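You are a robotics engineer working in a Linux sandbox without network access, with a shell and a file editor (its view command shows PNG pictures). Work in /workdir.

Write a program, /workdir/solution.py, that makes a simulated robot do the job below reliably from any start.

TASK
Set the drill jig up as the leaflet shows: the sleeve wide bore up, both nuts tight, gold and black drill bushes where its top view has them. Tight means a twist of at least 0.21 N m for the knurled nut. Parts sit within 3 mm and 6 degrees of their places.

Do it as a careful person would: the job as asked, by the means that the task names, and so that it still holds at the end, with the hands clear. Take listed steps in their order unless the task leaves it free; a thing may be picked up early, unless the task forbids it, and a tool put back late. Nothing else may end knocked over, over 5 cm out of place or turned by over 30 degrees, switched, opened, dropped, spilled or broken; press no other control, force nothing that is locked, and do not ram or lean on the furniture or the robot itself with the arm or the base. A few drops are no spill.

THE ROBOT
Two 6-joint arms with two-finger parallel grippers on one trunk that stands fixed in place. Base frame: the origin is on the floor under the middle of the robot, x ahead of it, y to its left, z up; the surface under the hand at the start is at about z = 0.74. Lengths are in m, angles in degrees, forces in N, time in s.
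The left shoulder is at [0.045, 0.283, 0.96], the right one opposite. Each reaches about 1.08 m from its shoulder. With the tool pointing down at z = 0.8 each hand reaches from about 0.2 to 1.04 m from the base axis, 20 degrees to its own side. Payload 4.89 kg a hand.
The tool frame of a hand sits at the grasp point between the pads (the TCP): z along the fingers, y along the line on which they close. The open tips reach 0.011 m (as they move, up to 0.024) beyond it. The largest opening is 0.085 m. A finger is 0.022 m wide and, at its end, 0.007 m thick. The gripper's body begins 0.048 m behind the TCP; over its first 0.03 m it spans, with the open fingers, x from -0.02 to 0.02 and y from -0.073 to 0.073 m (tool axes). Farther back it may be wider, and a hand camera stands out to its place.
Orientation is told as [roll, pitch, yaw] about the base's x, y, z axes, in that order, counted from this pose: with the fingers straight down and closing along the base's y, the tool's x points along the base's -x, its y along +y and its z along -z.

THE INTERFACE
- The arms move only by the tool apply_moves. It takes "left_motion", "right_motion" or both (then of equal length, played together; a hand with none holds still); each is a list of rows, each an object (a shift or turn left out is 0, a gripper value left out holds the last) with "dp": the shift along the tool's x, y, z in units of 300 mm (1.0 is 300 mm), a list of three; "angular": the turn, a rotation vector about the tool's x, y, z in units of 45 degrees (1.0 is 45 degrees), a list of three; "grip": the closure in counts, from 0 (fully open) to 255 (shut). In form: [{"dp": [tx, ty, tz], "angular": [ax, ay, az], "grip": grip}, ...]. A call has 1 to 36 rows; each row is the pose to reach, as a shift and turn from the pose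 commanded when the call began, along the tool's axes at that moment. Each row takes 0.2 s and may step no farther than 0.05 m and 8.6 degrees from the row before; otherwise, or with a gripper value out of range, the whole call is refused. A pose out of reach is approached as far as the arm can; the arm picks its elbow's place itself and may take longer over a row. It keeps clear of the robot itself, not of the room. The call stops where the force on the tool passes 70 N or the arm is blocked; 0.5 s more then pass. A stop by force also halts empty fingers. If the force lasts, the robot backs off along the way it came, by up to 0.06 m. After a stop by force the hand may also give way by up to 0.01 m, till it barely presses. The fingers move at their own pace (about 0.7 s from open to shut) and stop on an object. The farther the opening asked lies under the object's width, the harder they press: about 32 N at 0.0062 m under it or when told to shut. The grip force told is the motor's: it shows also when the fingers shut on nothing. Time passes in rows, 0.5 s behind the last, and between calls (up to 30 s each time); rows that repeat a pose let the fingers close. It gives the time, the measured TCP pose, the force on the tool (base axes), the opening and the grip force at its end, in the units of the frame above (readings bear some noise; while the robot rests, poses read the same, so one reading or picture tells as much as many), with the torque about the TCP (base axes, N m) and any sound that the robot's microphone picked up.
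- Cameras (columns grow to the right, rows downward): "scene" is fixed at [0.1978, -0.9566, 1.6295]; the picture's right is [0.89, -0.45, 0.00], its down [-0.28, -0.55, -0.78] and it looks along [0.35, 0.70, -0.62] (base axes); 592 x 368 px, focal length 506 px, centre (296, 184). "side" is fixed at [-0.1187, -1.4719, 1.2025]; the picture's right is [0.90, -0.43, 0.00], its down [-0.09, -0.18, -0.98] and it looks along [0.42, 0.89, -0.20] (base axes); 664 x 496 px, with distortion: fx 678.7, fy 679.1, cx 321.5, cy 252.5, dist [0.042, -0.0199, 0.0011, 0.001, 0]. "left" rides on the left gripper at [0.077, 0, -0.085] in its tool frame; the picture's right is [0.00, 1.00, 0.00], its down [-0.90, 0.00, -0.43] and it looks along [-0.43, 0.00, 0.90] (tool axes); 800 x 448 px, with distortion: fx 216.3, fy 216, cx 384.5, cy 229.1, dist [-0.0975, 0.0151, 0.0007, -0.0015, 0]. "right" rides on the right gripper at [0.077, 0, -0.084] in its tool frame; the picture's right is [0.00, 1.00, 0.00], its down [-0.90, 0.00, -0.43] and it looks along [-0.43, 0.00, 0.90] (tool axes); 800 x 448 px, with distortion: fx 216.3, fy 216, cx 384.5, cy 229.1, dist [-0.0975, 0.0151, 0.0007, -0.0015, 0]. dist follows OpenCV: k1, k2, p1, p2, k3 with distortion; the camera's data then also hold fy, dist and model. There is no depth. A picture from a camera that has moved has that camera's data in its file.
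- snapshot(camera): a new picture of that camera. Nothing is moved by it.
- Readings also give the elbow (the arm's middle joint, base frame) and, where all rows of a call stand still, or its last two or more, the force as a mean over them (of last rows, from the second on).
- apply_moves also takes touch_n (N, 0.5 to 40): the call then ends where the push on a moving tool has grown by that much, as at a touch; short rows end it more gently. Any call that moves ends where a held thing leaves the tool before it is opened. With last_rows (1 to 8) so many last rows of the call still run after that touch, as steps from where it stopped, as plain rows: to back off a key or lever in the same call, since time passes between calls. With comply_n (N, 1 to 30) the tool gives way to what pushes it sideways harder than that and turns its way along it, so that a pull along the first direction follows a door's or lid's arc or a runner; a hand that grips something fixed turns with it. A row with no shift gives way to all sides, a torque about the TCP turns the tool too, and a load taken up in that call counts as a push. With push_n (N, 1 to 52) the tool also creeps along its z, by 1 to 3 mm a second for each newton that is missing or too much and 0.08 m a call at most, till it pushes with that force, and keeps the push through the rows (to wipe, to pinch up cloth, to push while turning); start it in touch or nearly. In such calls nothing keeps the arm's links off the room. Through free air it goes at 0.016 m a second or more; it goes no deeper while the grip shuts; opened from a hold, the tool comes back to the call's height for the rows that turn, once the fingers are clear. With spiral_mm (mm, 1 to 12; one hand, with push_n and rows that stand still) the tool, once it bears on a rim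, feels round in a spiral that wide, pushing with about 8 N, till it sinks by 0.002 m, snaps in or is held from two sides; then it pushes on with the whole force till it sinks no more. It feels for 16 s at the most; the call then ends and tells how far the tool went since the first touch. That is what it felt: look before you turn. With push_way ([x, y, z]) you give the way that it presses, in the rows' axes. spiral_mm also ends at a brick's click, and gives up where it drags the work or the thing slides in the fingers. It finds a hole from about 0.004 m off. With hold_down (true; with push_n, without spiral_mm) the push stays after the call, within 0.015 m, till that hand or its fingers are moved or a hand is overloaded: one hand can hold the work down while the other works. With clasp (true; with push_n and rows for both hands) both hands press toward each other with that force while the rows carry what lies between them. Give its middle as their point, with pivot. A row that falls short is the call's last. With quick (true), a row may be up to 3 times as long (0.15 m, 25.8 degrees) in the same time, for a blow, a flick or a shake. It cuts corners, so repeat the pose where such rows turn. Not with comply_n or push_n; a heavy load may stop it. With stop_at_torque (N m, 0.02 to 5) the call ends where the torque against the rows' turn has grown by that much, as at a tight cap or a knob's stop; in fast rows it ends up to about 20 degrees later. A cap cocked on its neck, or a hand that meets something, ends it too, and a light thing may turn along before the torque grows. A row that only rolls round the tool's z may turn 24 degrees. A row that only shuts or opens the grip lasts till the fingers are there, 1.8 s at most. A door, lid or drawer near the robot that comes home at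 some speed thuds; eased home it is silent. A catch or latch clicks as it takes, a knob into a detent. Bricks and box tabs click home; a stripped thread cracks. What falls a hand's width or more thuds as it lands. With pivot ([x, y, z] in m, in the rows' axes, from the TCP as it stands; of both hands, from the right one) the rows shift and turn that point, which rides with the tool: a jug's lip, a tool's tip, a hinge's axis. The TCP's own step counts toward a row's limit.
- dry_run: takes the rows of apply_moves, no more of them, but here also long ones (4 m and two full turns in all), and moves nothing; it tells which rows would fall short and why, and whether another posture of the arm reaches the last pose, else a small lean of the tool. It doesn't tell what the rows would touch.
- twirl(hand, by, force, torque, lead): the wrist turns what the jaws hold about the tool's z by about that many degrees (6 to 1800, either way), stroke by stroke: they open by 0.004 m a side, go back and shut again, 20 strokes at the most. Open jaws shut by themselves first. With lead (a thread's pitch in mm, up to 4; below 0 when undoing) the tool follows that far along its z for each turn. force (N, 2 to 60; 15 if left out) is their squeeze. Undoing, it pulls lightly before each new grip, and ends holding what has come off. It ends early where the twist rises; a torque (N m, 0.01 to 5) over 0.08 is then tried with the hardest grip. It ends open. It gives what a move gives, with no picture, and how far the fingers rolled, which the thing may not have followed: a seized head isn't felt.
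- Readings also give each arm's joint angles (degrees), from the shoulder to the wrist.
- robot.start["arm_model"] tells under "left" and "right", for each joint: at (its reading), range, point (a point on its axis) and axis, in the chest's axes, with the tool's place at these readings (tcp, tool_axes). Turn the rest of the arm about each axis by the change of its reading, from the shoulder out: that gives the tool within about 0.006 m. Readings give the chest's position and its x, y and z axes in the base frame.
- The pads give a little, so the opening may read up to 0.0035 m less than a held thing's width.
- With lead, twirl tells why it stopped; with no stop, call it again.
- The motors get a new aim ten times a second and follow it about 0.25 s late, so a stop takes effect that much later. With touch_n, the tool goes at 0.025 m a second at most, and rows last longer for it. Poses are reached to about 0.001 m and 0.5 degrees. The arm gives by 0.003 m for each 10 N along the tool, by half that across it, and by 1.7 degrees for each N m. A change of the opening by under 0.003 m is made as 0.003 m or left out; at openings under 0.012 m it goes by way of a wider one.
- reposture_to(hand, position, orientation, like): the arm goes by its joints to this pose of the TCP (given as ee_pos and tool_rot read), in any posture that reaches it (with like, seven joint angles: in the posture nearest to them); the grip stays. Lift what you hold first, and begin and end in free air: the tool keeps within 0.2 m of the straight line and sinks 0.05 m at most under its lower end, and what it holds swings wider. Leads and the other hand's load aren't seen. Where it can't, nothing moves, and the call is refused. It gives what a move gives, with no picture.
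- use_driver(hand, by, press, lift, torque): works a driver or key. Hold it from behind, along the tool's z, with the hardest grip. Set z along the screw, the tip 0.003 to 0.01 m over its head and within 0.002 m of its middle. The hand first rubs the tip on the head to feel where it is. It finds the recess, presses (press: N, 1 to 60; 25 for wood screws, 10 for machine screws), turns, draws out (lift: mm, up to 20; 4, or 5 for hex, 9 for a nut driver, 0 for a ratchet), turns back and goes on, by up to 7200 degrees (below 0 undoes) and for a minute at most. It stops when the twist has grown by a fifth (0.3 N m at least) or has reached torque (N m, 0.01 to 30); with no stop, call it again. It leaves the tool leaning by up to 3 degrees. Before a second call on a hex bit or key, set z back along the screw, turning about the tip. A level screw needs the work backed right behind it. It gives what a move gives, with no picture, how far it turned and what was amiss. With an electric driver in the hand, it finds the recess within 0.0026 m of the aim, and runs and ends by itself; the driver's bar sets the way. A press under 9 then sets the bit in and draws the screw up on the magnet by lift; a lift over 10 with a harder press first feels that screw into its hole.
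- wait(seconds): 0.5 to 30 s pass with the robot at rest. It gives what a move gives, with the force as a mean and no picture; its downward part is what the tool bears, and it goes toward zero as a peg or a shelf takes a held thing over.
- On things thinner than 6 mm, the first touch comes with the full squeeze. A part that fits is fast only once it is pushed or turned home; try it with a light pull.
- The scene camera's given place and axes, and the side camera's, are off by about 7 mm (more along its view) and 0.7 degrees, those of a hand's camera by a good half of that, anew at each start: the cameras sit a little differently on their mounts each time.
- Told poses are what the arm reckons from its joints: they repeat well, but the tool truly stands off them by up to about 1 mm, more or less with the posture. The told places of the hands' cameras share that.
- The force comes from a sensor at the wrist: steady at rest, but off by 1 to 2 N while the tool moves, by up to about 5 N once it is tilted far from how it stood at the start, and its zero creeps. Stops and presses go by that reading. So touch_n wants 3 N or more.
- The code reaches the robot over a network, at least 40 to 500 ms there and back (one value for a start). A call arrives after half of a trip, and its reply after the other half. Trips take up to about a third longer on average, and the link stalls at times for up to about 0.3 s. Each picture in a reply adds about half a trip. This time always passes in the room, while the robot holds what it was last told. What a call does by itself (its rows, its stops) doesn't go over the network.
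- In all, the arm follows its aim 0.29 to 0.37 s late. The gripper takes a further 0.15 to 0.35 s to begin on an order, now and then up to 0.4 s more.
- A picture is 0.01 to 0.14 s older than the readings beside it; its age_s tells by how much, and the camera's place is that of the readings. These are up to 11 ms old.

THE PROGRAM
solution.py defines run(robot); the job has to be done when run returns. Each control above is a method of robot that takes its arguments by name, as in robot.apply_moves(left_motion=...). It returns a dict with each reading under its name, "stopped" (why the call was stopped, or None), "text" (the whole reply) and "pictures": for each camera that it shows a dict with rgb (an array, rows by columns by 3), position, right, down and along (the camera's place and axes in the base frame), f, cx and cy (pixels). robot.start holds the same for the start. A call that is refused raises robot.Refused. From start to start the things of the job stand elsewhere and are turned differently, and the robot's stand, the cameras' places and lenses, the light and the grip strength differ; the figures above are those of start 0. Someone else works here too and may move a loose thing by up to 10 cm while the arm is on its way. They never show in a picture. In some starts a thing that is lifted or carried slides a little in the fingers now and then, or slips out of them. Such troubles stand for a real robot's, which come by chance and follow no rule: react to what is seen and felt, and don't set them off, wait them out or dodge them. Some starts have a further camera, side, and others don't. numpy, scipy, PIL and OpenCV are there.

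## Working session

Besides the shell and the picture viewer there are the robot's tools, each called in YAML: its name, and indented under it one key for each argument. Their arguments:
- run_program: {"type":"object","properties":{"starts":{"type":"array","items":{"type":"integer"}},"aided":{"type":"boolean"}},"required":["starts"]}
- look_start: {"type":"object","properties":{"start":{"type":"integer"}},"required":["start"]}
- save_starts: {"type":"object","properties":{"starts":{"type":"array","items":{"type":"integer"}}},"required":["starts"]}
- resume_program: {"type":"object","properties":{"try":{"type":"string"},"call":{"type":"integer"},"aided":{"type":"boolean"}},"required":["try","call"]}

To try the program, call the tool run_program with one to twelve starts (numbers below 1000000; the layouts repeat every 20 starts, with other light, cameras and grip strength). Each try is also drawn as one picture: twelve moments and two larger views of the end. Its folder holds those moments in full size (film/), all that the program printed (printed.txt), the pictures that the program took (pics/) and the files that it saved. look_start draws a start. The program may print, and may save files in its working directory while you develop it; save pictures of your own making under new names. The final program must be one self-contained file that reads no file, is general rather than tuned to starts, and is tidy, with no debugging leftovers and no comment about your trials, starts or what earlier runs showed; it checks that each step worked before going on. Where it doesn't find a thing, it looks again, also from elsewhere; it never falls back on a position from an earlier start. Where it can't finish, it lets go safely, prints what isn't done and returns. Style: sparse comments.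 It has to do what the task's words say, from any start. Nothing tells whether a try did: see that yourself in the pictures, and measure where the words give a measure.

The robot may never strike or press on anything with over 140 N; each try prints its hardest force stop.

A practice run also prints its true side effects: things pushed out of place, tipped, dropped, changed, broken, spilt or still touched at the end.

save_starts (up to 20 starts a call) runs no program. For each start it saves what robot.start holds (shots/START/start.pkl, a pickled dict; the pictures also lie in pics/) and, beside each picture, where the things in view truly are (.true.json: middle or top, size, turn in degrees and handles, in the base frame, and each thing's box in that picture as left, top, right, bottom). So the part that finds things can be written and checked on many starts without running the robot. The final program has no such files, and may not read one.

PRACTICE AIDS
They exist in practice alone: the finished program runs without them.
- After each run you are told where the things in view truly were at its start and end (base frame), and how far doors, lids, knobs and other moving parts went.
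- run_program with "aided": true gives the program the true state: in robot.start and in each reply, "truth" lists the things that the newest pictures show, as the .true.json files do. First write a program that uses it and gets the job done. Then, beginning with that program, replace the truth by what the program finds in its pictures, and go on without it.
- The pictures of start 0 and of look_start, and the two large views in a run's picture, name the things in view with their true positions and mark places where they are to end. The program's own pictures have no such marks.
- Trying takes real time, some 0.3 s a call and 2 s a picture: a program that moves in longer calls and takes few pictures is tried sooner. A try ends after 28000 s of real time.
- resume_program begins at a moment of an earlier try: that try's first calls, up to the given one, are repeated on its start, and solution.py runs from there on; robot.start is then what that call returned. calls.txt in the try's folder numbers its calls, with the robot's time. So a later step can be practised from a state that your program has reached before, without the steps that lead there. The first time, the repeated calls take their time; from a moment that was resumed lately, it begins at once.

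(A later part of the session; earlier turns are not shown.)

run_program:
  starts: [6,13,15,16,17,12]
  aided: true

```text
start 6: the program ran to its end; ended at 73 s after 37 calls; force stops 0; side effects: none; picture: runs/006_start6/film.png
truly, at the start (base frame, m): undrilled steel sleeve middle [0.305, 0.216, 0.757], turned -83.0 degrees; jig plate middle [0.473, 0.458, 0.747], turned 34.0 degrees; guide pillar middle [0.537, -0.092, 0.779], turned -76.0 degrees; spacer middle [0.529, 0.207, 0.757], turned 82.0 degrees; thick washer middle [0.557, -0.172, 0.77], turned -76.0 degrees; guide pillar middle [0.546, -0.131, 0.779], turned -76.0 degrees; spacer middle [0.288, 0.11, 0.757], turned 71.0 degrees; thick washer middle [0.567, -0.211, 0.77], turned -76.0 degrees; drill bush middle [0.336, -0.064, 0.753], turned 143.0 degrees; drill bush middle [0.537, -0.025, 0.753], turned 5.0 degrees; drill bush middle [0.536, 0.07, 0.753], turned 129.0 degrees; drill bush middle [0.282, 0.024, 0.753], turned 81.0 degrees; knurled nut middle [0.399, -0.214, 0.75], turned -69.0 degrees; knurled nut middle [0.341, -0.176, 0.75], turned -87.0 degrees; leaflet middle [0.724, -0.019, 0.873], turned -87.0 degrees; jig parts holder middle [0.529, -0.156, 0.754], turned -76.0 degrees
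truly, at the end (base frame, m): undrilled steel sleeve middle [0.305, 0.216, 0.757], turned -83.0 degrees; jig plate middle [0.473, 0.458, 0.747], turned 34.0 degrees; guide pillar middle [0.537, -0.092, 0.779], turned -76.0 degrees; spacer middle [0.529, 0.207, 0.757], turned 82.0 degrees; thick washer middle [0.557, -0.172, 0.77], turned -76.0 degrees; guide pillar middle [0.546, -0.131, 0.779], turned -76.0 degrees; spacer middle [0.288, 0.11, 0.757], turned 71.0 degrees; thick washer middle [0.567, -0.211, 0.77], turned -76.0 degrees; drill bush middle [0.336, -0.064, 0.753], turned 143.0 degrees; drill bush middle [0.537, -0.025, 0.753], turned 5.0 degrees; drill bush middle [0.536, 0.07, 0.753], turned 129.0 degrees; drill bush middle [0.282, 0.024, 0.753], turned 81.0 degrees; knurled nut middle [0.399, -0.214, 0.75], turned -69.0 degrees; knurled nut middle [0.341, -0.176, 0.75], turned -87.0 degrees; jig parts holder middle [0.529, -0.156, 0.754], turned -76.0 degrees
stopped stopped in row 11 (right hand): the force on the tool changed by as much as was asked; the commanded pose now lies on the row's line, as far along as the tool got
touch 32.6 [0.4371, 0.0598, 0.8048] [0.0, -0.2, 89.9] F [0.3, 0.1, 0.9] T [-0.02, 0.04, 0.02] w 0.0067 0.0 []
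stopped stopped in row 10 (left hand): the force on the tool changed by as much as was asked; the commanded pose now lies on the row's line, as far along as the tool got
touch 67.5 [0.437, 0.06, 0.8046] [0.3, 0.1, 90.1] F [-0.1, 0.6, 1.0] T [-0.08, 0.0, 0.0] w 0.0055 0.0 []
every row is in reach
{'stopped': None, 'text': 'left hand would fall short: row 14, 15, 16, 17, 18, 19, 20, 21, 22, 23 (row 14: joint 3 at its end (1 is at the shoulder); short by 0.021 m and 0.0 degrees; no clear posture reaches the last pose from here)', 'left hand would fall short': 'row 14, 15, 16, 17, 18, 19, 20, 21, 22, 23 (row 14: joint 3 at its end (1 is at the shoulder); short by 0.021 m and 0.0 degrees; no clear posture reaches the last pose from here)', 'pictures': {}}

start 13: the program ran to its end; ended at 64 s after 37 calls; force stops 0; side effects: none; picture: runs/006_start13/film.png
truly, at the start (base frame, m): undrilled steel sleeve middle [0.74, 0.323, 0.757], turned -48.0 degrees; jig plate middle [0.756, 0.508, 0.747], turned -80.0 degrees; guide pillar middle [0.708, -0.088, 0.779], turned -79.0 degrees; spacer middle [0.614, 0.349, 0.757], turned 56.0 degrees; thick washer middle [0.725, -0.168, 0.77], turned -79.0 degrees; guide pillar middle [0.716, -0.127, 0.779], turned -79.0 degrees; spacer middle [0.56, 0.254, 0.757], turned 21.0 degrees; thick washer middle [0.732, -0.207, 0.77], turned -79.0 degrees; drill bush middle [0.78, 0.13, 0.753], turned 114.0 degrees; drill bush middle [0.551, -0.194, 0.753], turned -58.0 degrees; drill bush middle [0.546, 0.047, 0.753], turned -176.0 degrees; drill bush middle [0.806, 0.058, 0.753], turned 134.0 degrees; knurled nut middle [0.632, -0.312, 0.75], turned 42.0 degrees; knurled nut middle [0.583, -0.122, 0.75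], turned 42.0 degrees; jig parts holder middle [0.697, -0.151, 0.754], turned -79.0 degrees; drill jig base middle [0.687, 0.11, 0.784], turned -90.0 degrees
truly, at the end (base frame, m): undrilled steel sleeve middle [0.74, 0.323, 0.757], turned -48.0 degrees; jig plate middle [0.756, 0.508, 0.747], turned -80.0 degrees; guide pillar middle [0.708, -0.088, 0.779], turned -79.0 degrees; spacer middle [0.614, 0.349, 0.757], turned 56.0 degrees; thick washer middle [0.725, -0.168, 0.77], turned -79.0 degrees; guide pillar middle [0.716, -0.127, 0.779], turned -79.0 degrees; spacer middle [0.56, 0.254, 0.757], turned 21.0 degrees; thick washer middle [0.732, -0.207, 0.77], turned -79.0 degrees; drill bush middle [0.78, 0.13, 0.753], turned 114.0 degrees; drill bush middle [0.551, -0.194, 0.753], turned -58.0 degrees; drill bush middle [0.546, 0.047, 0.753], turned -176.0 degrees; drill bush middle [0.806, 0.058, 0.753], turned 134.0 degrees; knurled nut middle [0.632, -0.312, 0.75], turned 42.0 degrees; knurled nut middle [0.583, -0.122, 0.75], turned 42.0 degrees
stopped stopped in row 9 (right hand): the force on the tool changed by as much as was asked; the commanded pose now lies on the row's line, as far along as the tool got
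touch 27.7 [0.6874, 0.1098, 0.8051] [0.0, -0.4, 90.0] F [0.0, -0.1, 0.7] T [0.02, 0.0, 0.01] w 0.0068 0.1 []
stopped stopped in row 10 (left hand): the force on the tool changed by as much as was asked; the commanded pose now lies on the row's line, as far along as the tool got
touch 59.5 [0.6871, 0.1101, 0.8052] [0.1, 0.0, 90.4] F [0.6, 0.0, 0.9] T [0.0, 0.13, 0.01] w 0.0072 0.3 []
every row is in reach
{'stopped': None, 'text': 'left hand would fall short: row 14, 15, 16, 17, 18, 19, 20, 21, 22, 23 (row 14: joint 3 at its end (1 is at the shoulder); short by 0.021 m and 0.0 degrees; no clear posture reaches the last pose from here)', 'left hand would fall short': 'row 14, 15, 16, 17, 18, 19, 20, 21, 22, 23 (row 14: joint 3 at its end (1 is at the shoulder); short by 0.021 m and 0.0 degrees; no clear posture reaches the last pose from here)', 'pictures': {}}

start 15: the program ran to its end; ended at 60 s after 37 calls; force stops 0; side effects: none; picture: runs/006_start15/film.png
truly, at the start (base frame, m): undrilled steel sleeve middle [0.331, 0.274, 0.757], turned 127.0 degrees; jig plate middle [0.54, 0.204, 0.747], turned 58.0 degrees; guide pillar middle [0.614, -0.279, 0.779], turned -86.0 degrees; spacer middle [0.417, 0.122, 0.757], turned -134.0 degrees; thick washer middle [0.621, -0.361, 0.77], turned -86.0 degrees; guide pillar middle [0.617, -0.319, 0.779], turned -86.0 degrees; spacer middle [0.347, -0.002, 0.757], turned 105.0 degrees; thick washer middle [0.624, -0.401, 0.77], turned -86.0 degrees; drill bush middle [0.509, -0.257, 0.75], turned 61.0 degrees; drill bush middle [0.488, -0.242, 0.753], turned -70.0 degrees; drill bush middle [0.677, -0.273, 0.753], turned 71.0 degrees; drill bush middle [0.409, -0.066, 0.753], turned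 78.0 degrees; knurled nut middle [0.408, 0.023, 0.75], turned 34.0 degrees; knurled nut middle [0.382, -0.375, 0.75], turned -148.0 degrees; jig parts holder middle [0.596, -0.341, 0.754], turned -86.0 degrees; leaflet middle [0.828, -0.064, 0.873], turned -86.0 degrees
truly, at the end (base frame, m): undrilled steel sleeve middle [0.331, 0.274, 0.757], turned 127.0 degrees; jig plate middle [0.54, 0.204, 0.747], turned 58.0 degrees; guide pillar middle [0.614, -0.279, 0.779], turned -86.0 degrees; spacer middle [0.417, 0.122, 0.757], turned -134.0 degrees; thick washer middle [0.621, -0.361, 0.77], turned -86.0 degrees; guide pillar middle [0.617, -0.319, 0.779], turned -86.0 degrees; spacer middle [0.347, -0.002, 0.757], turned 105.0 degrees; thick washer middle [0.624, -0.401, 0.77], turned -86.0 degrees; drill bush middle [0.509, -0.257, 0.75], turned 61.0 degrees; drill bush middle [0.488, -0.242, 0.753], turned -70.0 degrees; drill bush middle [0.677, -0.273, 0.753], turned 71.0 degrees; drill bush middle [0.409, -0.066, 0.753], turned 78.0 degrees; knurled nut middle [0.408, 0.023, 0.75], turned 34.0 degrees; knurled nut middle [0.382, -0.375, 0.75], turned -148.0 degrees; jig parts holder middle [0.596, -0.341, 0.754], turned -86.0 degrees
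stopped stopped in row 11 (right hand): the force on the tool changed by as much as was asked; the commanded pose now lies on the row's line, as far along as the tool got
touch 27.0 [0.5368, -0.0398, 0.8051] [0.2, -0.2, 90.1] F [0.6, -0.1, 0.7] T [-0.02, 0.08, 0.01] w 0.0055 0.0 []
stopped stopped in row 9 (left hand): the force on the tool changed by as much as was asked; the commanded pose now lies on the row's line, as far along as the tool got
touch 55.7 [0.5367, -0.0406, 0.8058] [0.2, -0.1, 90.1] F [-0.3, 0.4, 0.5] T [-0.04, -0.04, 0.0] w 0.0076 0.0 []
every row is in reach
{'stopped': None, 'text': 'left hand would fall short: row 14, 15, 16, 17, 18, 19, 20, 21, 22, 23 (row 14: joint 3 at its end (1 is at the shoulder); short by 0.02 m and 0.0 degrees; no clear posture reaches the last pose from here)', 'left hand would fall short': 'row 14, 15, 16, 17, 18, 19, 20, 21, 22, 23 (row 14: joint 3 at its end (1 is at the shoulder); short by 0.02 m and 0.0 degrees; no clear posture reaches the last pose from here)', 'pictures': {}}

start 16: the program ran to its end; ended at 58 s after 37 calls; force stops 0; side effects: none; picture: runs/006_start16/film.png
truly, at the start (base frame, m): undrilled steel sleeve middle [0.473, -0.073, 0.757], turned -146.0 degrees; jig plate middle [0.545, 0.354, 0.747], turned -161.0 degrees; guide pillar middle [0.642, -0.1, 0.779], turned -90.0 degrees; spacer middle [0.693, 0.209, 0.757], turned 28.0 degrees; thick washer middle [0.643, -0.182, 0.77], turned -90.0 degrees; guide pillar middle [0.642, -0.14, 0.779], turned -90.0 degrees; spacer middle [0.477, 0.243, 0.757], turned 162.0 degrees; thick washer middle [0.643, -0.222, 0.77], turned -90.0 degrees; drill bush middle [0.556, -0.084, 0.753], turned 9.0 degrees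; drill bush middle [0.676, 0.008, 0.753], turned 94.0 degrees; drill bush middle [0.409, 0.151, 0.753], turned -153.0 degrees; drill bush middle [0.678, 0.047, 0.753], turned 169.0 degrees; knurled nut middle [0.433, -0.208, 0.75], turned 69.0 degrees; knurled nut middle [0.532, -0.169, 0.75], turned -103.0 degrees; jig parts holder middle [0.62, -0.16, 0.754], turned -90.0 degrees; drill jig base middle [0.587, 0.11, 0.784], turned -90.0 degrees
truly, at the end (base frame, m): undrilled steel sleeve middle [0.473, -0.073, 0.757], turned -146.0 degrees; jig plate middle [0.545, 0.354, 0.747], turned -161.0 degrees; guide pillar middle [0.642, -0.1, 0.779], turned -90.0 degrees; spacer middle [0.693, 0.209, 0.757], turned 28.0 degrees; thick washer middle [0.643, -0.182, 0.77], turned -90.0 degrees; guide pillar middle [0.642, -0.14, 0.779], turned -90.0 degrees; spacer middle [0.477, 0.243, 0.757], turned 162.0 degrees; thick washer middle [0.643, -0.222, 0.77], turned -90.0 degrees; drill bush middle [0.556, -0.084, 0.753], turned 9.0 degrees; drill bush middle [0.676, 0.008, 0.753], turned 94.0 degrees; drill bush middle [0.409, 0.151, 0.753], turned -153.0 degrees; drill bush middle [0.678, 0.047, 0.753], turned 169.0 degrees; knurled nut middle [0.433, -0.208, 0.75], turned 69.0 degrees; knurled nut middle [0.532, -0.169, 0.75], turned -103.0 degrees
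stopped stopped in row 11 (right hand): the force on the tool changed by as much as was asked; the commanded pose now lies on the row's line, as far along as the tool got
touch 26.4 [0.5869, 0.1099, 0.8048] [0.2, 0.0, 89.9] F [-0.2, 0.2, 1.2] T [-0.05, -0.05, 0.01] w 0.0064 0.1 []
stopped stopped in row 10 (left hand): the force on the tool changed by as much as was asked; the commanded pose now lies on the row's line, as far along as the tool got
touch 54.5 [0.5869, 0.1105, 0.8056] [-0.2, 0.0, 90.1] F [-0.9, 0.0, 0.8] T [0.0, -0.11, 0.01] w 0.0073 0.1 []
every row is in reach
{'stopped': None, 'text': 'left hand would fall short: row 14, 15, 16, 17, 18, 19, 20, 21, 22, 23 (row 14: joint 3 at its end (1 is at the shoulder); short by 0.021 m and 0.0 degrees; no clear posture reaches the last pose from here)', 'left hand would fall short': 'row 14, 15, 16, 17, 18, 19, 20, 21, 22, 23 (row 14: joint 3 at its end (1 is at the shoulder); short by 0.021 m and 0.0 degrees; no clear posture reaches the last pose from here)', 'pictures': {}}

start 17: the program ran to its end; ended at 62 s after 37 calls; force stops 0; side effects: none; picture: runs/006_start17/film.png
truly, at the start (base frame, m): undrilled steel sleeve middle [0.564, 0.27, 0.757], turned 149.0 degrees; jig plate middle [0.808, 0.307, 0.747], turned -19.0 degrees; guide pillar middle [0.686, -0.182, 0.779], turned -85.0 degrees; spacer middle [0.579, 0.393, 0.757], turned 141.0 degrees; thick washer middle [0.695, -0.263, 0.77], turned -85.0 degrees; guide pillar middle [0.69, -0.222, 0.779], turned -85.0 degrees; spacer middle [0.643, 0.344, 0.757], turned 179.0 degrees; thick washer middle [0.698, -0.303, 0.77], turned -85.0 degrees; drill bush middle [0.594, -0.14, 0.749], turned 41.0 degrees;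 drill bush middle [0.663, -0.4, 0.753], turned -79.0 degrees; drill bush middle [0.789, 0.047, 0.753], turned 107.0 degrees; drill bush middle [0.778, -0.016, 0.753], turned -61.0 degrees; knurled nut middle [0.574, -0.337, 0.75], turned 144.0 degrees; knurled nut middle [0.545, -0.005, 0.75], turned -137.0 degrees; jig parts holder middle [0.669, -0.244, 0.754], turned -85.0 degrees; drill jig base middle [0.687, 0.01, 0.784], turned -90.0 degrees
truly, at the end (base frame, m): undrilled steel sleeve middle [0.564, 0.27, 0.757], turned 149.0 degrees; jig plate middle [0.808, 0.307, 0.747], turned -19.0 degrees; guide pillar middle [0.686, -0.182, 0.779], turned -85.0 degrees; spacer middle [0.579, 0.393, 0.757], turned 141.0 degrees; thick washer middle [0.695, -0.263, 0.77], turned -85.0 degrees; guide pillar middle [0.69, -0.222, 0.779], turned -85.0 degrees; spacer middle [0.643, 0.344, 0.757], turned 179.0 degrees; thick washer middle [0.698, -0.303, 0.77], turned -85.0 degrees; drill bush middle [0.594, -0.14, 0.749], turned 41.0 degrees; drill bush middle [0.663, -0.4, 0.753], turned -79.0 degrees; drill bush middle [0.789, 0.047, 0.753], turned 107.0 degrees; drill bush middle [0.778, -0.016, 0.753], turned -61.0 degrees; knurled nut middle [0.574, -0.337, 0.75], turned 144.0 degrees; knurled nut middle [0.545, -0.005, 0.75], turned -137.0 degrees
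stopped stopped in row 10 (right hand): the force on the tool changed by as much as was asked; the commanded pose now lies on the row's line, as far along as the tool got
touch 27.5 [0.6876, 0.0098, 0.8055] [-0.1, -0.1, 90.0] F [-0.2, 0.1, 1.2] T [-0.01, 0.0, 0.0] w 0.0068 0.2 []
stopped stopped in row 10 (left hand): the force on the tool changed by as much as was asked; the commanded pose now lies on the row's line, as far along as the tool got
touch 57.5 [0.6872, 0.0101, 0.8051] [0.2, -0.1, 89.9] F [-0.2, 0.5, 1.3] T [-0.08, 0.03, 0.0] w 0.0055 0.1 []
every row is in reach
{'stopped': None, 'text': 'left hand would fall short: row 14, 15, 16, 17, 18, 19, 20, 21, 22, 23 (row 14: joint 3 at its end (1 is at the shoulder); short by 0.021 m and 0.0 degrees; no clear posture reaches the last pose from here)', 'left hand would fall short': 'row 14, 15, 16, 17, 18, 19, 20, 21, 22, 23 (row 14: joint 3 at its end (1 is at the shoulder); short by 0.021 m and 0.0 degrees; no clear posture reaches the last pose from here)', 'pictures': {}}

start 12: the program ran to its end; ended at 58 s after 37 calls; force stops 0; side effects: none; picture: runs/006_start12/film.png
truly, at the start (base frame, m): undrilled steel sleeve middle [0.746, 0.01, 0.757], turned -78.0 degrees; jig plate middle [0.704, 0.314, 0.747], turned 29.0 degrees; guide pillar middle [0.684, -0.295, 0.779], turned -89.0 degrees; spacer middle [0.562, 0.235, 0.757], turned -138.0 degrees; thick washer middle [0.686, -0.377, 0.77], turned -89.0 degrees; guide pillar middle [0.684, -0.335, 0.779], turned -89.0 degrees; spacer middle [0.476, 0.231, 0.757], turned -111.0 degrees; thick washer middle [0.687, -0.417, 0.77], turned -89.0 degrees; drill bush middle [0.508, -0.215, 0.753], turned -171.0 degrees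; drill bush middle [0.549, -0.123, 0.753], turned -84.0 degrees; drill bush middle [0.734, -0.2, 0.753], turned -133.0 degrees; drill bush middle [0.72, -0.136, 0.753], turned 107.0 degrees; knurled nut middle [0.575, -0.463, 0.75], turned -167.0 degrees; knurled nut middle [0.549, -0.262, 0.75], turned 99.0 degrees; drill jig base middle [0.637, -0.04, 0.784], turned -90.0 degrees; jig parts holder middle [0.662, -0.355, 0.754], turned -89.0 degrees
truly, at the end (base frame, m): undrilled steel sleeve middle [0.746, 0.01, 0.757], turned -78.0 degrees; jig plate middle [0.704, 0.314, 0.747], turned 29.0 degrees; guide pillar middle [0.684, -0.295, 0.779], turned -89.0 degrees; spacer middle [0.562, 0.235, 0.757], turned -138.0 degrees; thick washer middle [0.686, -0.377, 0.77], turned -89.0 degrees; guide pillar middle [0.684, -0.335, 0.779], turned -89.0 degrees; spacer middle [0.476, 0.231, 0.757], turned -111.0 degrees; thick washer middle [0.687, -0.417, 0.77], turned -89.0 degrees; drill bush middle [0.508, -0.215, 0.753], turned -171.0 degrees; drill bush middle [0.549, -0.123, 0.753], turned -84.0 degrees; drill bush middle [0.734, -0.2, 0.753], turned -133.0 degrees; drill bush middle [0.72, -0.136, 0.753], turned 107.0 degrees; knurled nut middle [0.575, -0.463, 0.75], turned -167.0 degrees; knurled nut middle [0.549, -0.262, 0.75], turned 99.0 degrees
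stopped stopped in row 10 (right hand): the force on the tool changed by as much as was asked; the commanded pose now lies on the row's line, as far along as the tool got
touch 26.0 [0.6369, -0.0399, 0.805] [0.2, 0.1, 89.9] F [-0.5, -0.3, 1.4] T [0.04, -0.05, 0.01] w 0.0056 0.0 []
stopped stopped in row 9 (left hand): the force on the tool changed by as much as was asked; the commanded pose now lies on the row's line, as far along as the tool got
touch 54.0 [0.6366, -0.0396, 0.8057] [0.1, -0.2, 89.7] F [0.8, -0.3, 0.6] T [0.04, 0.1, 0.02] w 0.0067 0.1 []
every row is in reach
{'stopped': None, 'text': 'left hand would fall short: row 14, 15, 16, 17, 18, 19, 20, 21, 22, 23 (row 14: joint 3 at its end (1 is at the shoulder); short by 0.02 m and 0.0 degrees; no clear posture reaches the last pose from here)', 'left hand would fall short': 'row 14, 15, 16, 17, 18, 19, 20, 21, 22, 23 (row 14: joint 3 at its end (1 is at the shoulder); short by 0.02 m and 0.0 degrees; no clear posture reaches the last pose from here)', 'pictures': {}}
```

```bash
cd /workdir; ls -la --time-style=full-iso runs/*/log.pkl; grep touch runs/0{06,07,08,09,10,11}*/printed.txt | cut -c1-150
```

```text
-rw-r--r-- 1 agent agent 43224597 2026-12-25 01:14:00.401001386 +0000 runs/004_start0/log.pkl
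-rw-r--r-- 1 agent agent 62766030 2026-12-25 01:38:45.561072386 +0000 runs/005_start0/log.pkl
-rw-r--r-- 1 agent agent 18958060 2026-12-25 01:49:00.113101766 +0000 runs/006_start12/log.pkl
-rw-r--r-- 1 agent agent 18958172 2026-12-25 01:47:57.829098788 +0000 runs/006_start13/log.pkl
-rw-r--r-- 1 agent agent 18958397 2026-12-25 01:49:07.213102105 +0000 runs/006_start15/log.pkl
-rw-r--r-- 1 agent agent 18958072 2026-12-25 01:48:05.009099131 +0000 runs/006_start16/log.pkl
-rw-r--r-- 1 agent agent 18958247 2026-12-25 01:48:13.017099514 +0000 runs/006_start17/log.pkl
-rw-r--r-- 1 agent agent 18958494 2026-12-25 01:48:14.909099605 +0000 runs/006_start6/log.pkl
runs/006_start12/printed.txt:touch 26.0 [0.6369, -0.0399, 0.805] [0.2, 0.1, 89.9] F [-0.5, -0.3, 1.4] T [0.04, -0.05, 0.01] w 0.0056 0.0 []
runs/006_start12/printed.txt:touch 54.0 [0.6366, -0.0396, 0.8057] [0.1, -0.2, 89.7] F [0.8, -0.3, 0.6] T [0.04, 0.1, 0.02] w 0.0067 0.1 []
runs/006_start13/printed.txt:touch 27.7 [0.6874, 0.1098, 0.8051] [0.0, -0.4, 90.0] F [0.0, -0.1, 0.7] T [0.02, 0.0, 0.01] w 0.0068 0.1 []
runs/006_start13/printed.txt:touch 59.5 [0.6871, 0.1101, 0.8052] [0.1, 0.0, 90.4] F [0.6, 0.0, 0.9] T [0.0, 0.13, 0.01] w 0.0072 0.3 []
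runs/006_start15/printed.txt:touch 27.0 [0.5368, -0.0398, 0.8051] [0.2, -0.2, 90.1] F [0.6, -0.1, 0.7] T [-0.02, 0.08, 0.01] w 0.0055 0.0 []
runs/006_start15/printed.txt:touch 55.7 [0.5367, -0.0406, 0.8058] [0.2, -0.1, 90.1] F [-0.3, 0.4, 0.5] T [-0.04, -0.04, 0.0] w 0.0076 0.0 []
runs/006_start16/printed.txt:touch 26.4 [0.5869, 0.1099, 0.8048] [0.2, 0.0, 89.9] F [-0.2, 0.2, 1.2] T [-0.05, -0.05, 0.01] w 0.0064 0.1 []
runs/006_start16/printed.txt:touch 54.5 [0.5869, 0.1105, 0.8056] [-0.2, 0.0, 90.1] F [-0.9, 0.0, 0.8] T [0.0, -0.11, 0.01] w 0.0073 0.1 []
runs/006_start17/printed.txt:touch 27.5 [0.6876, 0.0098, 0.8055] [-0.1, -0.1, 90.0] F [-0.2, 0.1, 1.2] T [-0.01, 0.0, 0.0] w 0.0068 0.2 []
runs/006_start17/printed.txt:touch 57.5 [0.6872, 0.0101, 0.8051] [0.2, -0.1, 89.9] F [-0.2, 0.5, 1.3] T [-0.08, 0.03, 0.0] w 0.0055 0.1 []
runs/006_start6/printed.txt:touch 32.6 [0.4371, 0.0598, 0.8048] [0.0, -0.2, 89.9] F [0.3, 0.1, 0.9] T [-0.02, 0.04, 0.02] w 0.0067 0.0 []
runs/006_start6/printed.txt:touch 67.5 [0.437, 0.06, 0.8046] [0.3, 0.1, 90.1] F [-0.1, 0.6, 1.0] T [-0.08, 0.0, 0.0] w 0.0055 0.0 []grep: runs/007*/printed.txt: No such file or directory
grep: runs/008*/printed.txt: No such file or directory
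grep: runs/009*/printed.txt: No such file or directory
grep: runs/010*/printed.txt: No such file or directory
grep: runs/011*/printed.txt: No such file or directory
```

```bash
cd /workdir && ls -la . dev runs && cat dev/cam.py dev/ba.py
```

```text
.:
total 32
drwxr-xr-x  7 agent agent 4096 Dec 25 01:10 .
drwxr-xr-x 22 root  root  4096 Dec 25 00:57 ..
drwxr-xr-x  2 agent agent 4096 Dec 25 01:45 dev
drwxr-xr-x  2 agent agent 4096 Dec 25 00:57 pics
drwxr-xr-x 12 agent agent 4096 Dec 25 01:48 runs
drwxr-xr-x 22 agent agent 4096 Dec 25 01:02 shots
-rw-r--r--  1 agent agent 3068 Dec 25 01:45 solution.py
drwxr-xr-x  3 agent agent 4096 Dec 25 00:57 start0

dev:
total 114792
drwxr-xr-x 2 agent agent     4096 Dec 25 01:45 .
drwxr-xr-x 7 agent agent     4096 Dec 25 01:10 ..
-rw-r--r-- 1 agent agent     2340 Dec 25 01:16 ba.py
-rw-r--r-- 1 agent agent     3796 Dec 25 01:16 ba1.py
-rw-r--r-- 1 agent agent     1080 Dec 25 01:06 cam.py
-rw-r--r-- 1 agent agent     1149 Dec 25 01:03 lib0.py
-rw-r--r-- 1 agent agent     1900 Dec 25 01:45 lib1.py
-rw-r--r-- 1 agent agent 43224597 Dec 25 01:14 log4.pkl
-rw-r--r-- 1 agent agent 62766030 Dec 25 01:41 log5.pkl
-rw-r--r-- 1 agent agent  3014539 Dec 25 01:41 m.png
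-rw-r--r-- 1 agent agent  2071562 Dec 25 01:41 m2.png
-rw-r--r-- 1 agent agent      702 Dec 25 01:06 mont.py
-rw-r--r-- 1 agent agent  3193342 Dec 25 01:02 scenes0.png
-rw-r--r-- 1 agent agent  3180322 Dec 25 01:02 scenes1.png
-rw-r--r-- 1 agent agent      524 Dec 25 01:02 summ.py
-rw-r--r-- 1 agent agent    29242 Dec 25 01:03 summ.txt
-rw-r--r-- 1 agent agent      797 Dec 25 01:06 v1.py
-rw-r--r-- 1 agent agent     1353 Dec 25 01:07 v2.py
-rw-r--r-- 1 agent agent      430 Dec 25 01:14 v3.py
-rw-r--r-- 1 agent agent      715 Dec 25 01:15 v4.py
-rw-r--r-- 1 agent agent      692 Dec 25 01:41 v5.py

runs:
total 48
drwxr-xr-x 12 agent agent 4096 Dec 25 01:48 .
drwxr-xr-x  7 agent agent 4096 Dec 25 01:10 ..
drwxr-xr-x  4 agent agent 4096 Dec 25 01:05 002_start0
drwxr-xr-x  4 agent agent 4096 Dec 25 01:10 003_start0
drwxr-xr-x  4 agent agent 4096 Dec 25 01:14 004_start0
drwxr-xr-x  4 agent agent 4096 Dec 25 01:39 005_start0
drwxr-xr-x  4 agent agent 4096 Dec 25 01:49 006_start12
drwxr-xr-x  4 agent agent 4096 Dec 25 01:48 006_start13
drwxr-xr-x  4 agent agent 4096 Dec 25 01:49 006_start15
drwxr-xr-x  4 agent agent 4096 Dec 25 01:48 006_start16
drwxr-xr-x  4 agent agent 4096 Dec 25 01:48 006_start17
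drwxr-xr-x  4 agent agent 4096 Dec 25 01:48 006_start6
import numpy as np, cv2, json, pickle, glob
def proj(c,P):
    P=np.asarray(P,float); d=P-np.asarray(c['position'])
    x=d@np.asarray(c['right']); y=d@np.asarray(c['down']); z=d@np.asarray(c['along'])
    x=x/z; y=y/z
    k1,k2,p1,p2,k3=c.get('dist',[0]*5)
    r2=x*x+y*y; k=1+k1*r2+k2*r2*r2+k3*r2**3
    xd=x*k+2*p1*x*y+p2*(r2+2*x*x); yd=y*k+p1*(r2+2*y*y)+2*p2*x*y
    return np.stack([c['f']*xd+c['cx'],c.get('fy',c['f'])*yd+c['cy']],-1)
def load(f):
    c=json.load(open(f[:-4]+'.json')); c['rgb']=cv2.imread(f)[...,::-1].copy(); return c
def truth(s):
    th={}
    for f in glob.glob(f'/workdir/shots/{s}/pics/*.true.json'):
        for t in json.load(open(f))['things']: th[(t['name'],tuple(t['centre']))]=t
    T={}
    for k in sorted(th): T.setdefault(k[0],[]).append(th[k])
    return T
def ortho(c,cx,cy,z,hx,hy,res):
    xs=cx-np.arange(-hx,hx+1e-9,res); ys=cy-np.arange(-hy,hy+1e-9,res)
    X,Y=np.meshgrid(xs,ys,indexing='ij')
    uv=proj(c,np.stack([X,Y,np.full_like(X,z)],-1)).astype(np.float32)
    return cv2.remap(c['rgb'],uv[...,0],uv[...,1],cv2.INTER_CUBIC)
import numpy as np, cv2, pickle
from scipy.spatial.transform import Rotation as Rot
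from scipy.optimize import least_squares
from scipy.ndimage import gaussian_filter1d
class View:
    def __init__(s,p,side):
        s.side=side; s.rgb=np.asarray(p['rgb'],np.float32); s.p0=np.array(p['position'],float)
        u,_,vt=np.linalg.svd(np.stack([p['right'],p['down'],p['along']],1)); s.R0=u@vt
        s.k=np.array(p.get('dist',[0]*5),float); s.f=np.array([p['f'],p.get('fy',p['f'])]); s.c=np.array([p['cx'],p['cy']])
    def pose(s,fix): return s.p0+s.R0@fix[:3], s.R0@Rot.from_rotvec(fix[3:6]).as_matrix()
    def project(s,P,fix):
        p,R=s.pose(fix); d=(P-p)@R
        x=d[...,0]/d[...,2]; y=d[...,1]/d[...,2]; k1,k2,p1,p2,k3=s.k
        f=s.f; c=s.c
        if len(fix)>6: f=f*(1+fix[6]); c=c+fix[7:9]; k1=k1+fix[9]
        r2=x*x+y*y; k=1+r2*(k1+r2*(k2+r2*k3))
        return np.stack([x*k+2*p1*x*y+p2*(r2+2*x*x),y*k+p1*(r2+2*y*y)+2*p2*x*y],-1)*f+c
    def edges(s,P,N,fix,key,reach):
        uv=s.project(P,fix); T=np.cross(N,[0,0,1.]); t=s.project(P+1e-4*T,fix)-uv; t/=np.linalg.norm(t,axis=1)[:,None]
        n=np.stack([t[:,1],-t[:,0]],1); n*=np.sign(np.sum(n*(s.project(P+1e-4*N,fix)-uv),1))[:,None]
        o=np.arange(-reach-3,reach+3.01,0.25)
        g=s.rgb@np.array(key,np.float32)
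        pr=0
        for a in (-1,0,1):
            q=(uv[:,None]+a*t[:,None]+o[None,:,None]*n[:,None]).astype(np.float32)
            pr=pr+cv2.remap(g,q[...,0],q[...,1],cv2.INTER_LINEAR)/3
        d=-gaussian_filter1d(pr,3.0,axis=1,order=1)*4
        i=np.argmax(d[:,12:-12],1)+12; r=np.arange(len(i)); a,b,c=d[r,i-1],d[r,i],d[r,i+1]
        off=o[i]+0.25*np.clip(0.5*(a-c)/np.minimum(a-2*b+c,-1e-6),-1,1)
        ok=(b>3)&(b>=a)&(b>=c)&(uv[:,0]>8)&(uv[:,0]<792)&(uv[:,1]>8)&(uv[:,1]<440)
        return uv+off[:,None]*n,n,ok,b
def circ(c,r,n=24,hole=False):
    a=np.arange(n)*2*np.pi/n; N=np.stack([np.cos(a),np.sin(a),0*a],1)
    return np.asarray(c)+r*N,(-N if hole else N)
def rect(a,b,z,n=20):
    P=[];N=[]; u=np.linspace(-.92,.92,n)
    for s in (-1,1):
        P+=[np.stack([u*a,s*b+0*u,z+0*u],1),np.stack([s*a+0*u,u*b,z+0*u],1)]; N+=[np.tile([0,s,0],(n,1)),np.tile([s,0,0],(n,1))]
    return np.vstack(P),np.vstack(N).astype(float)
def place(PN,x,y,a):
    R=Rot.from_euler('z',a).as_matrix(); return PN[0]@R.T+[x,y,0],PN[1]@R.T
```

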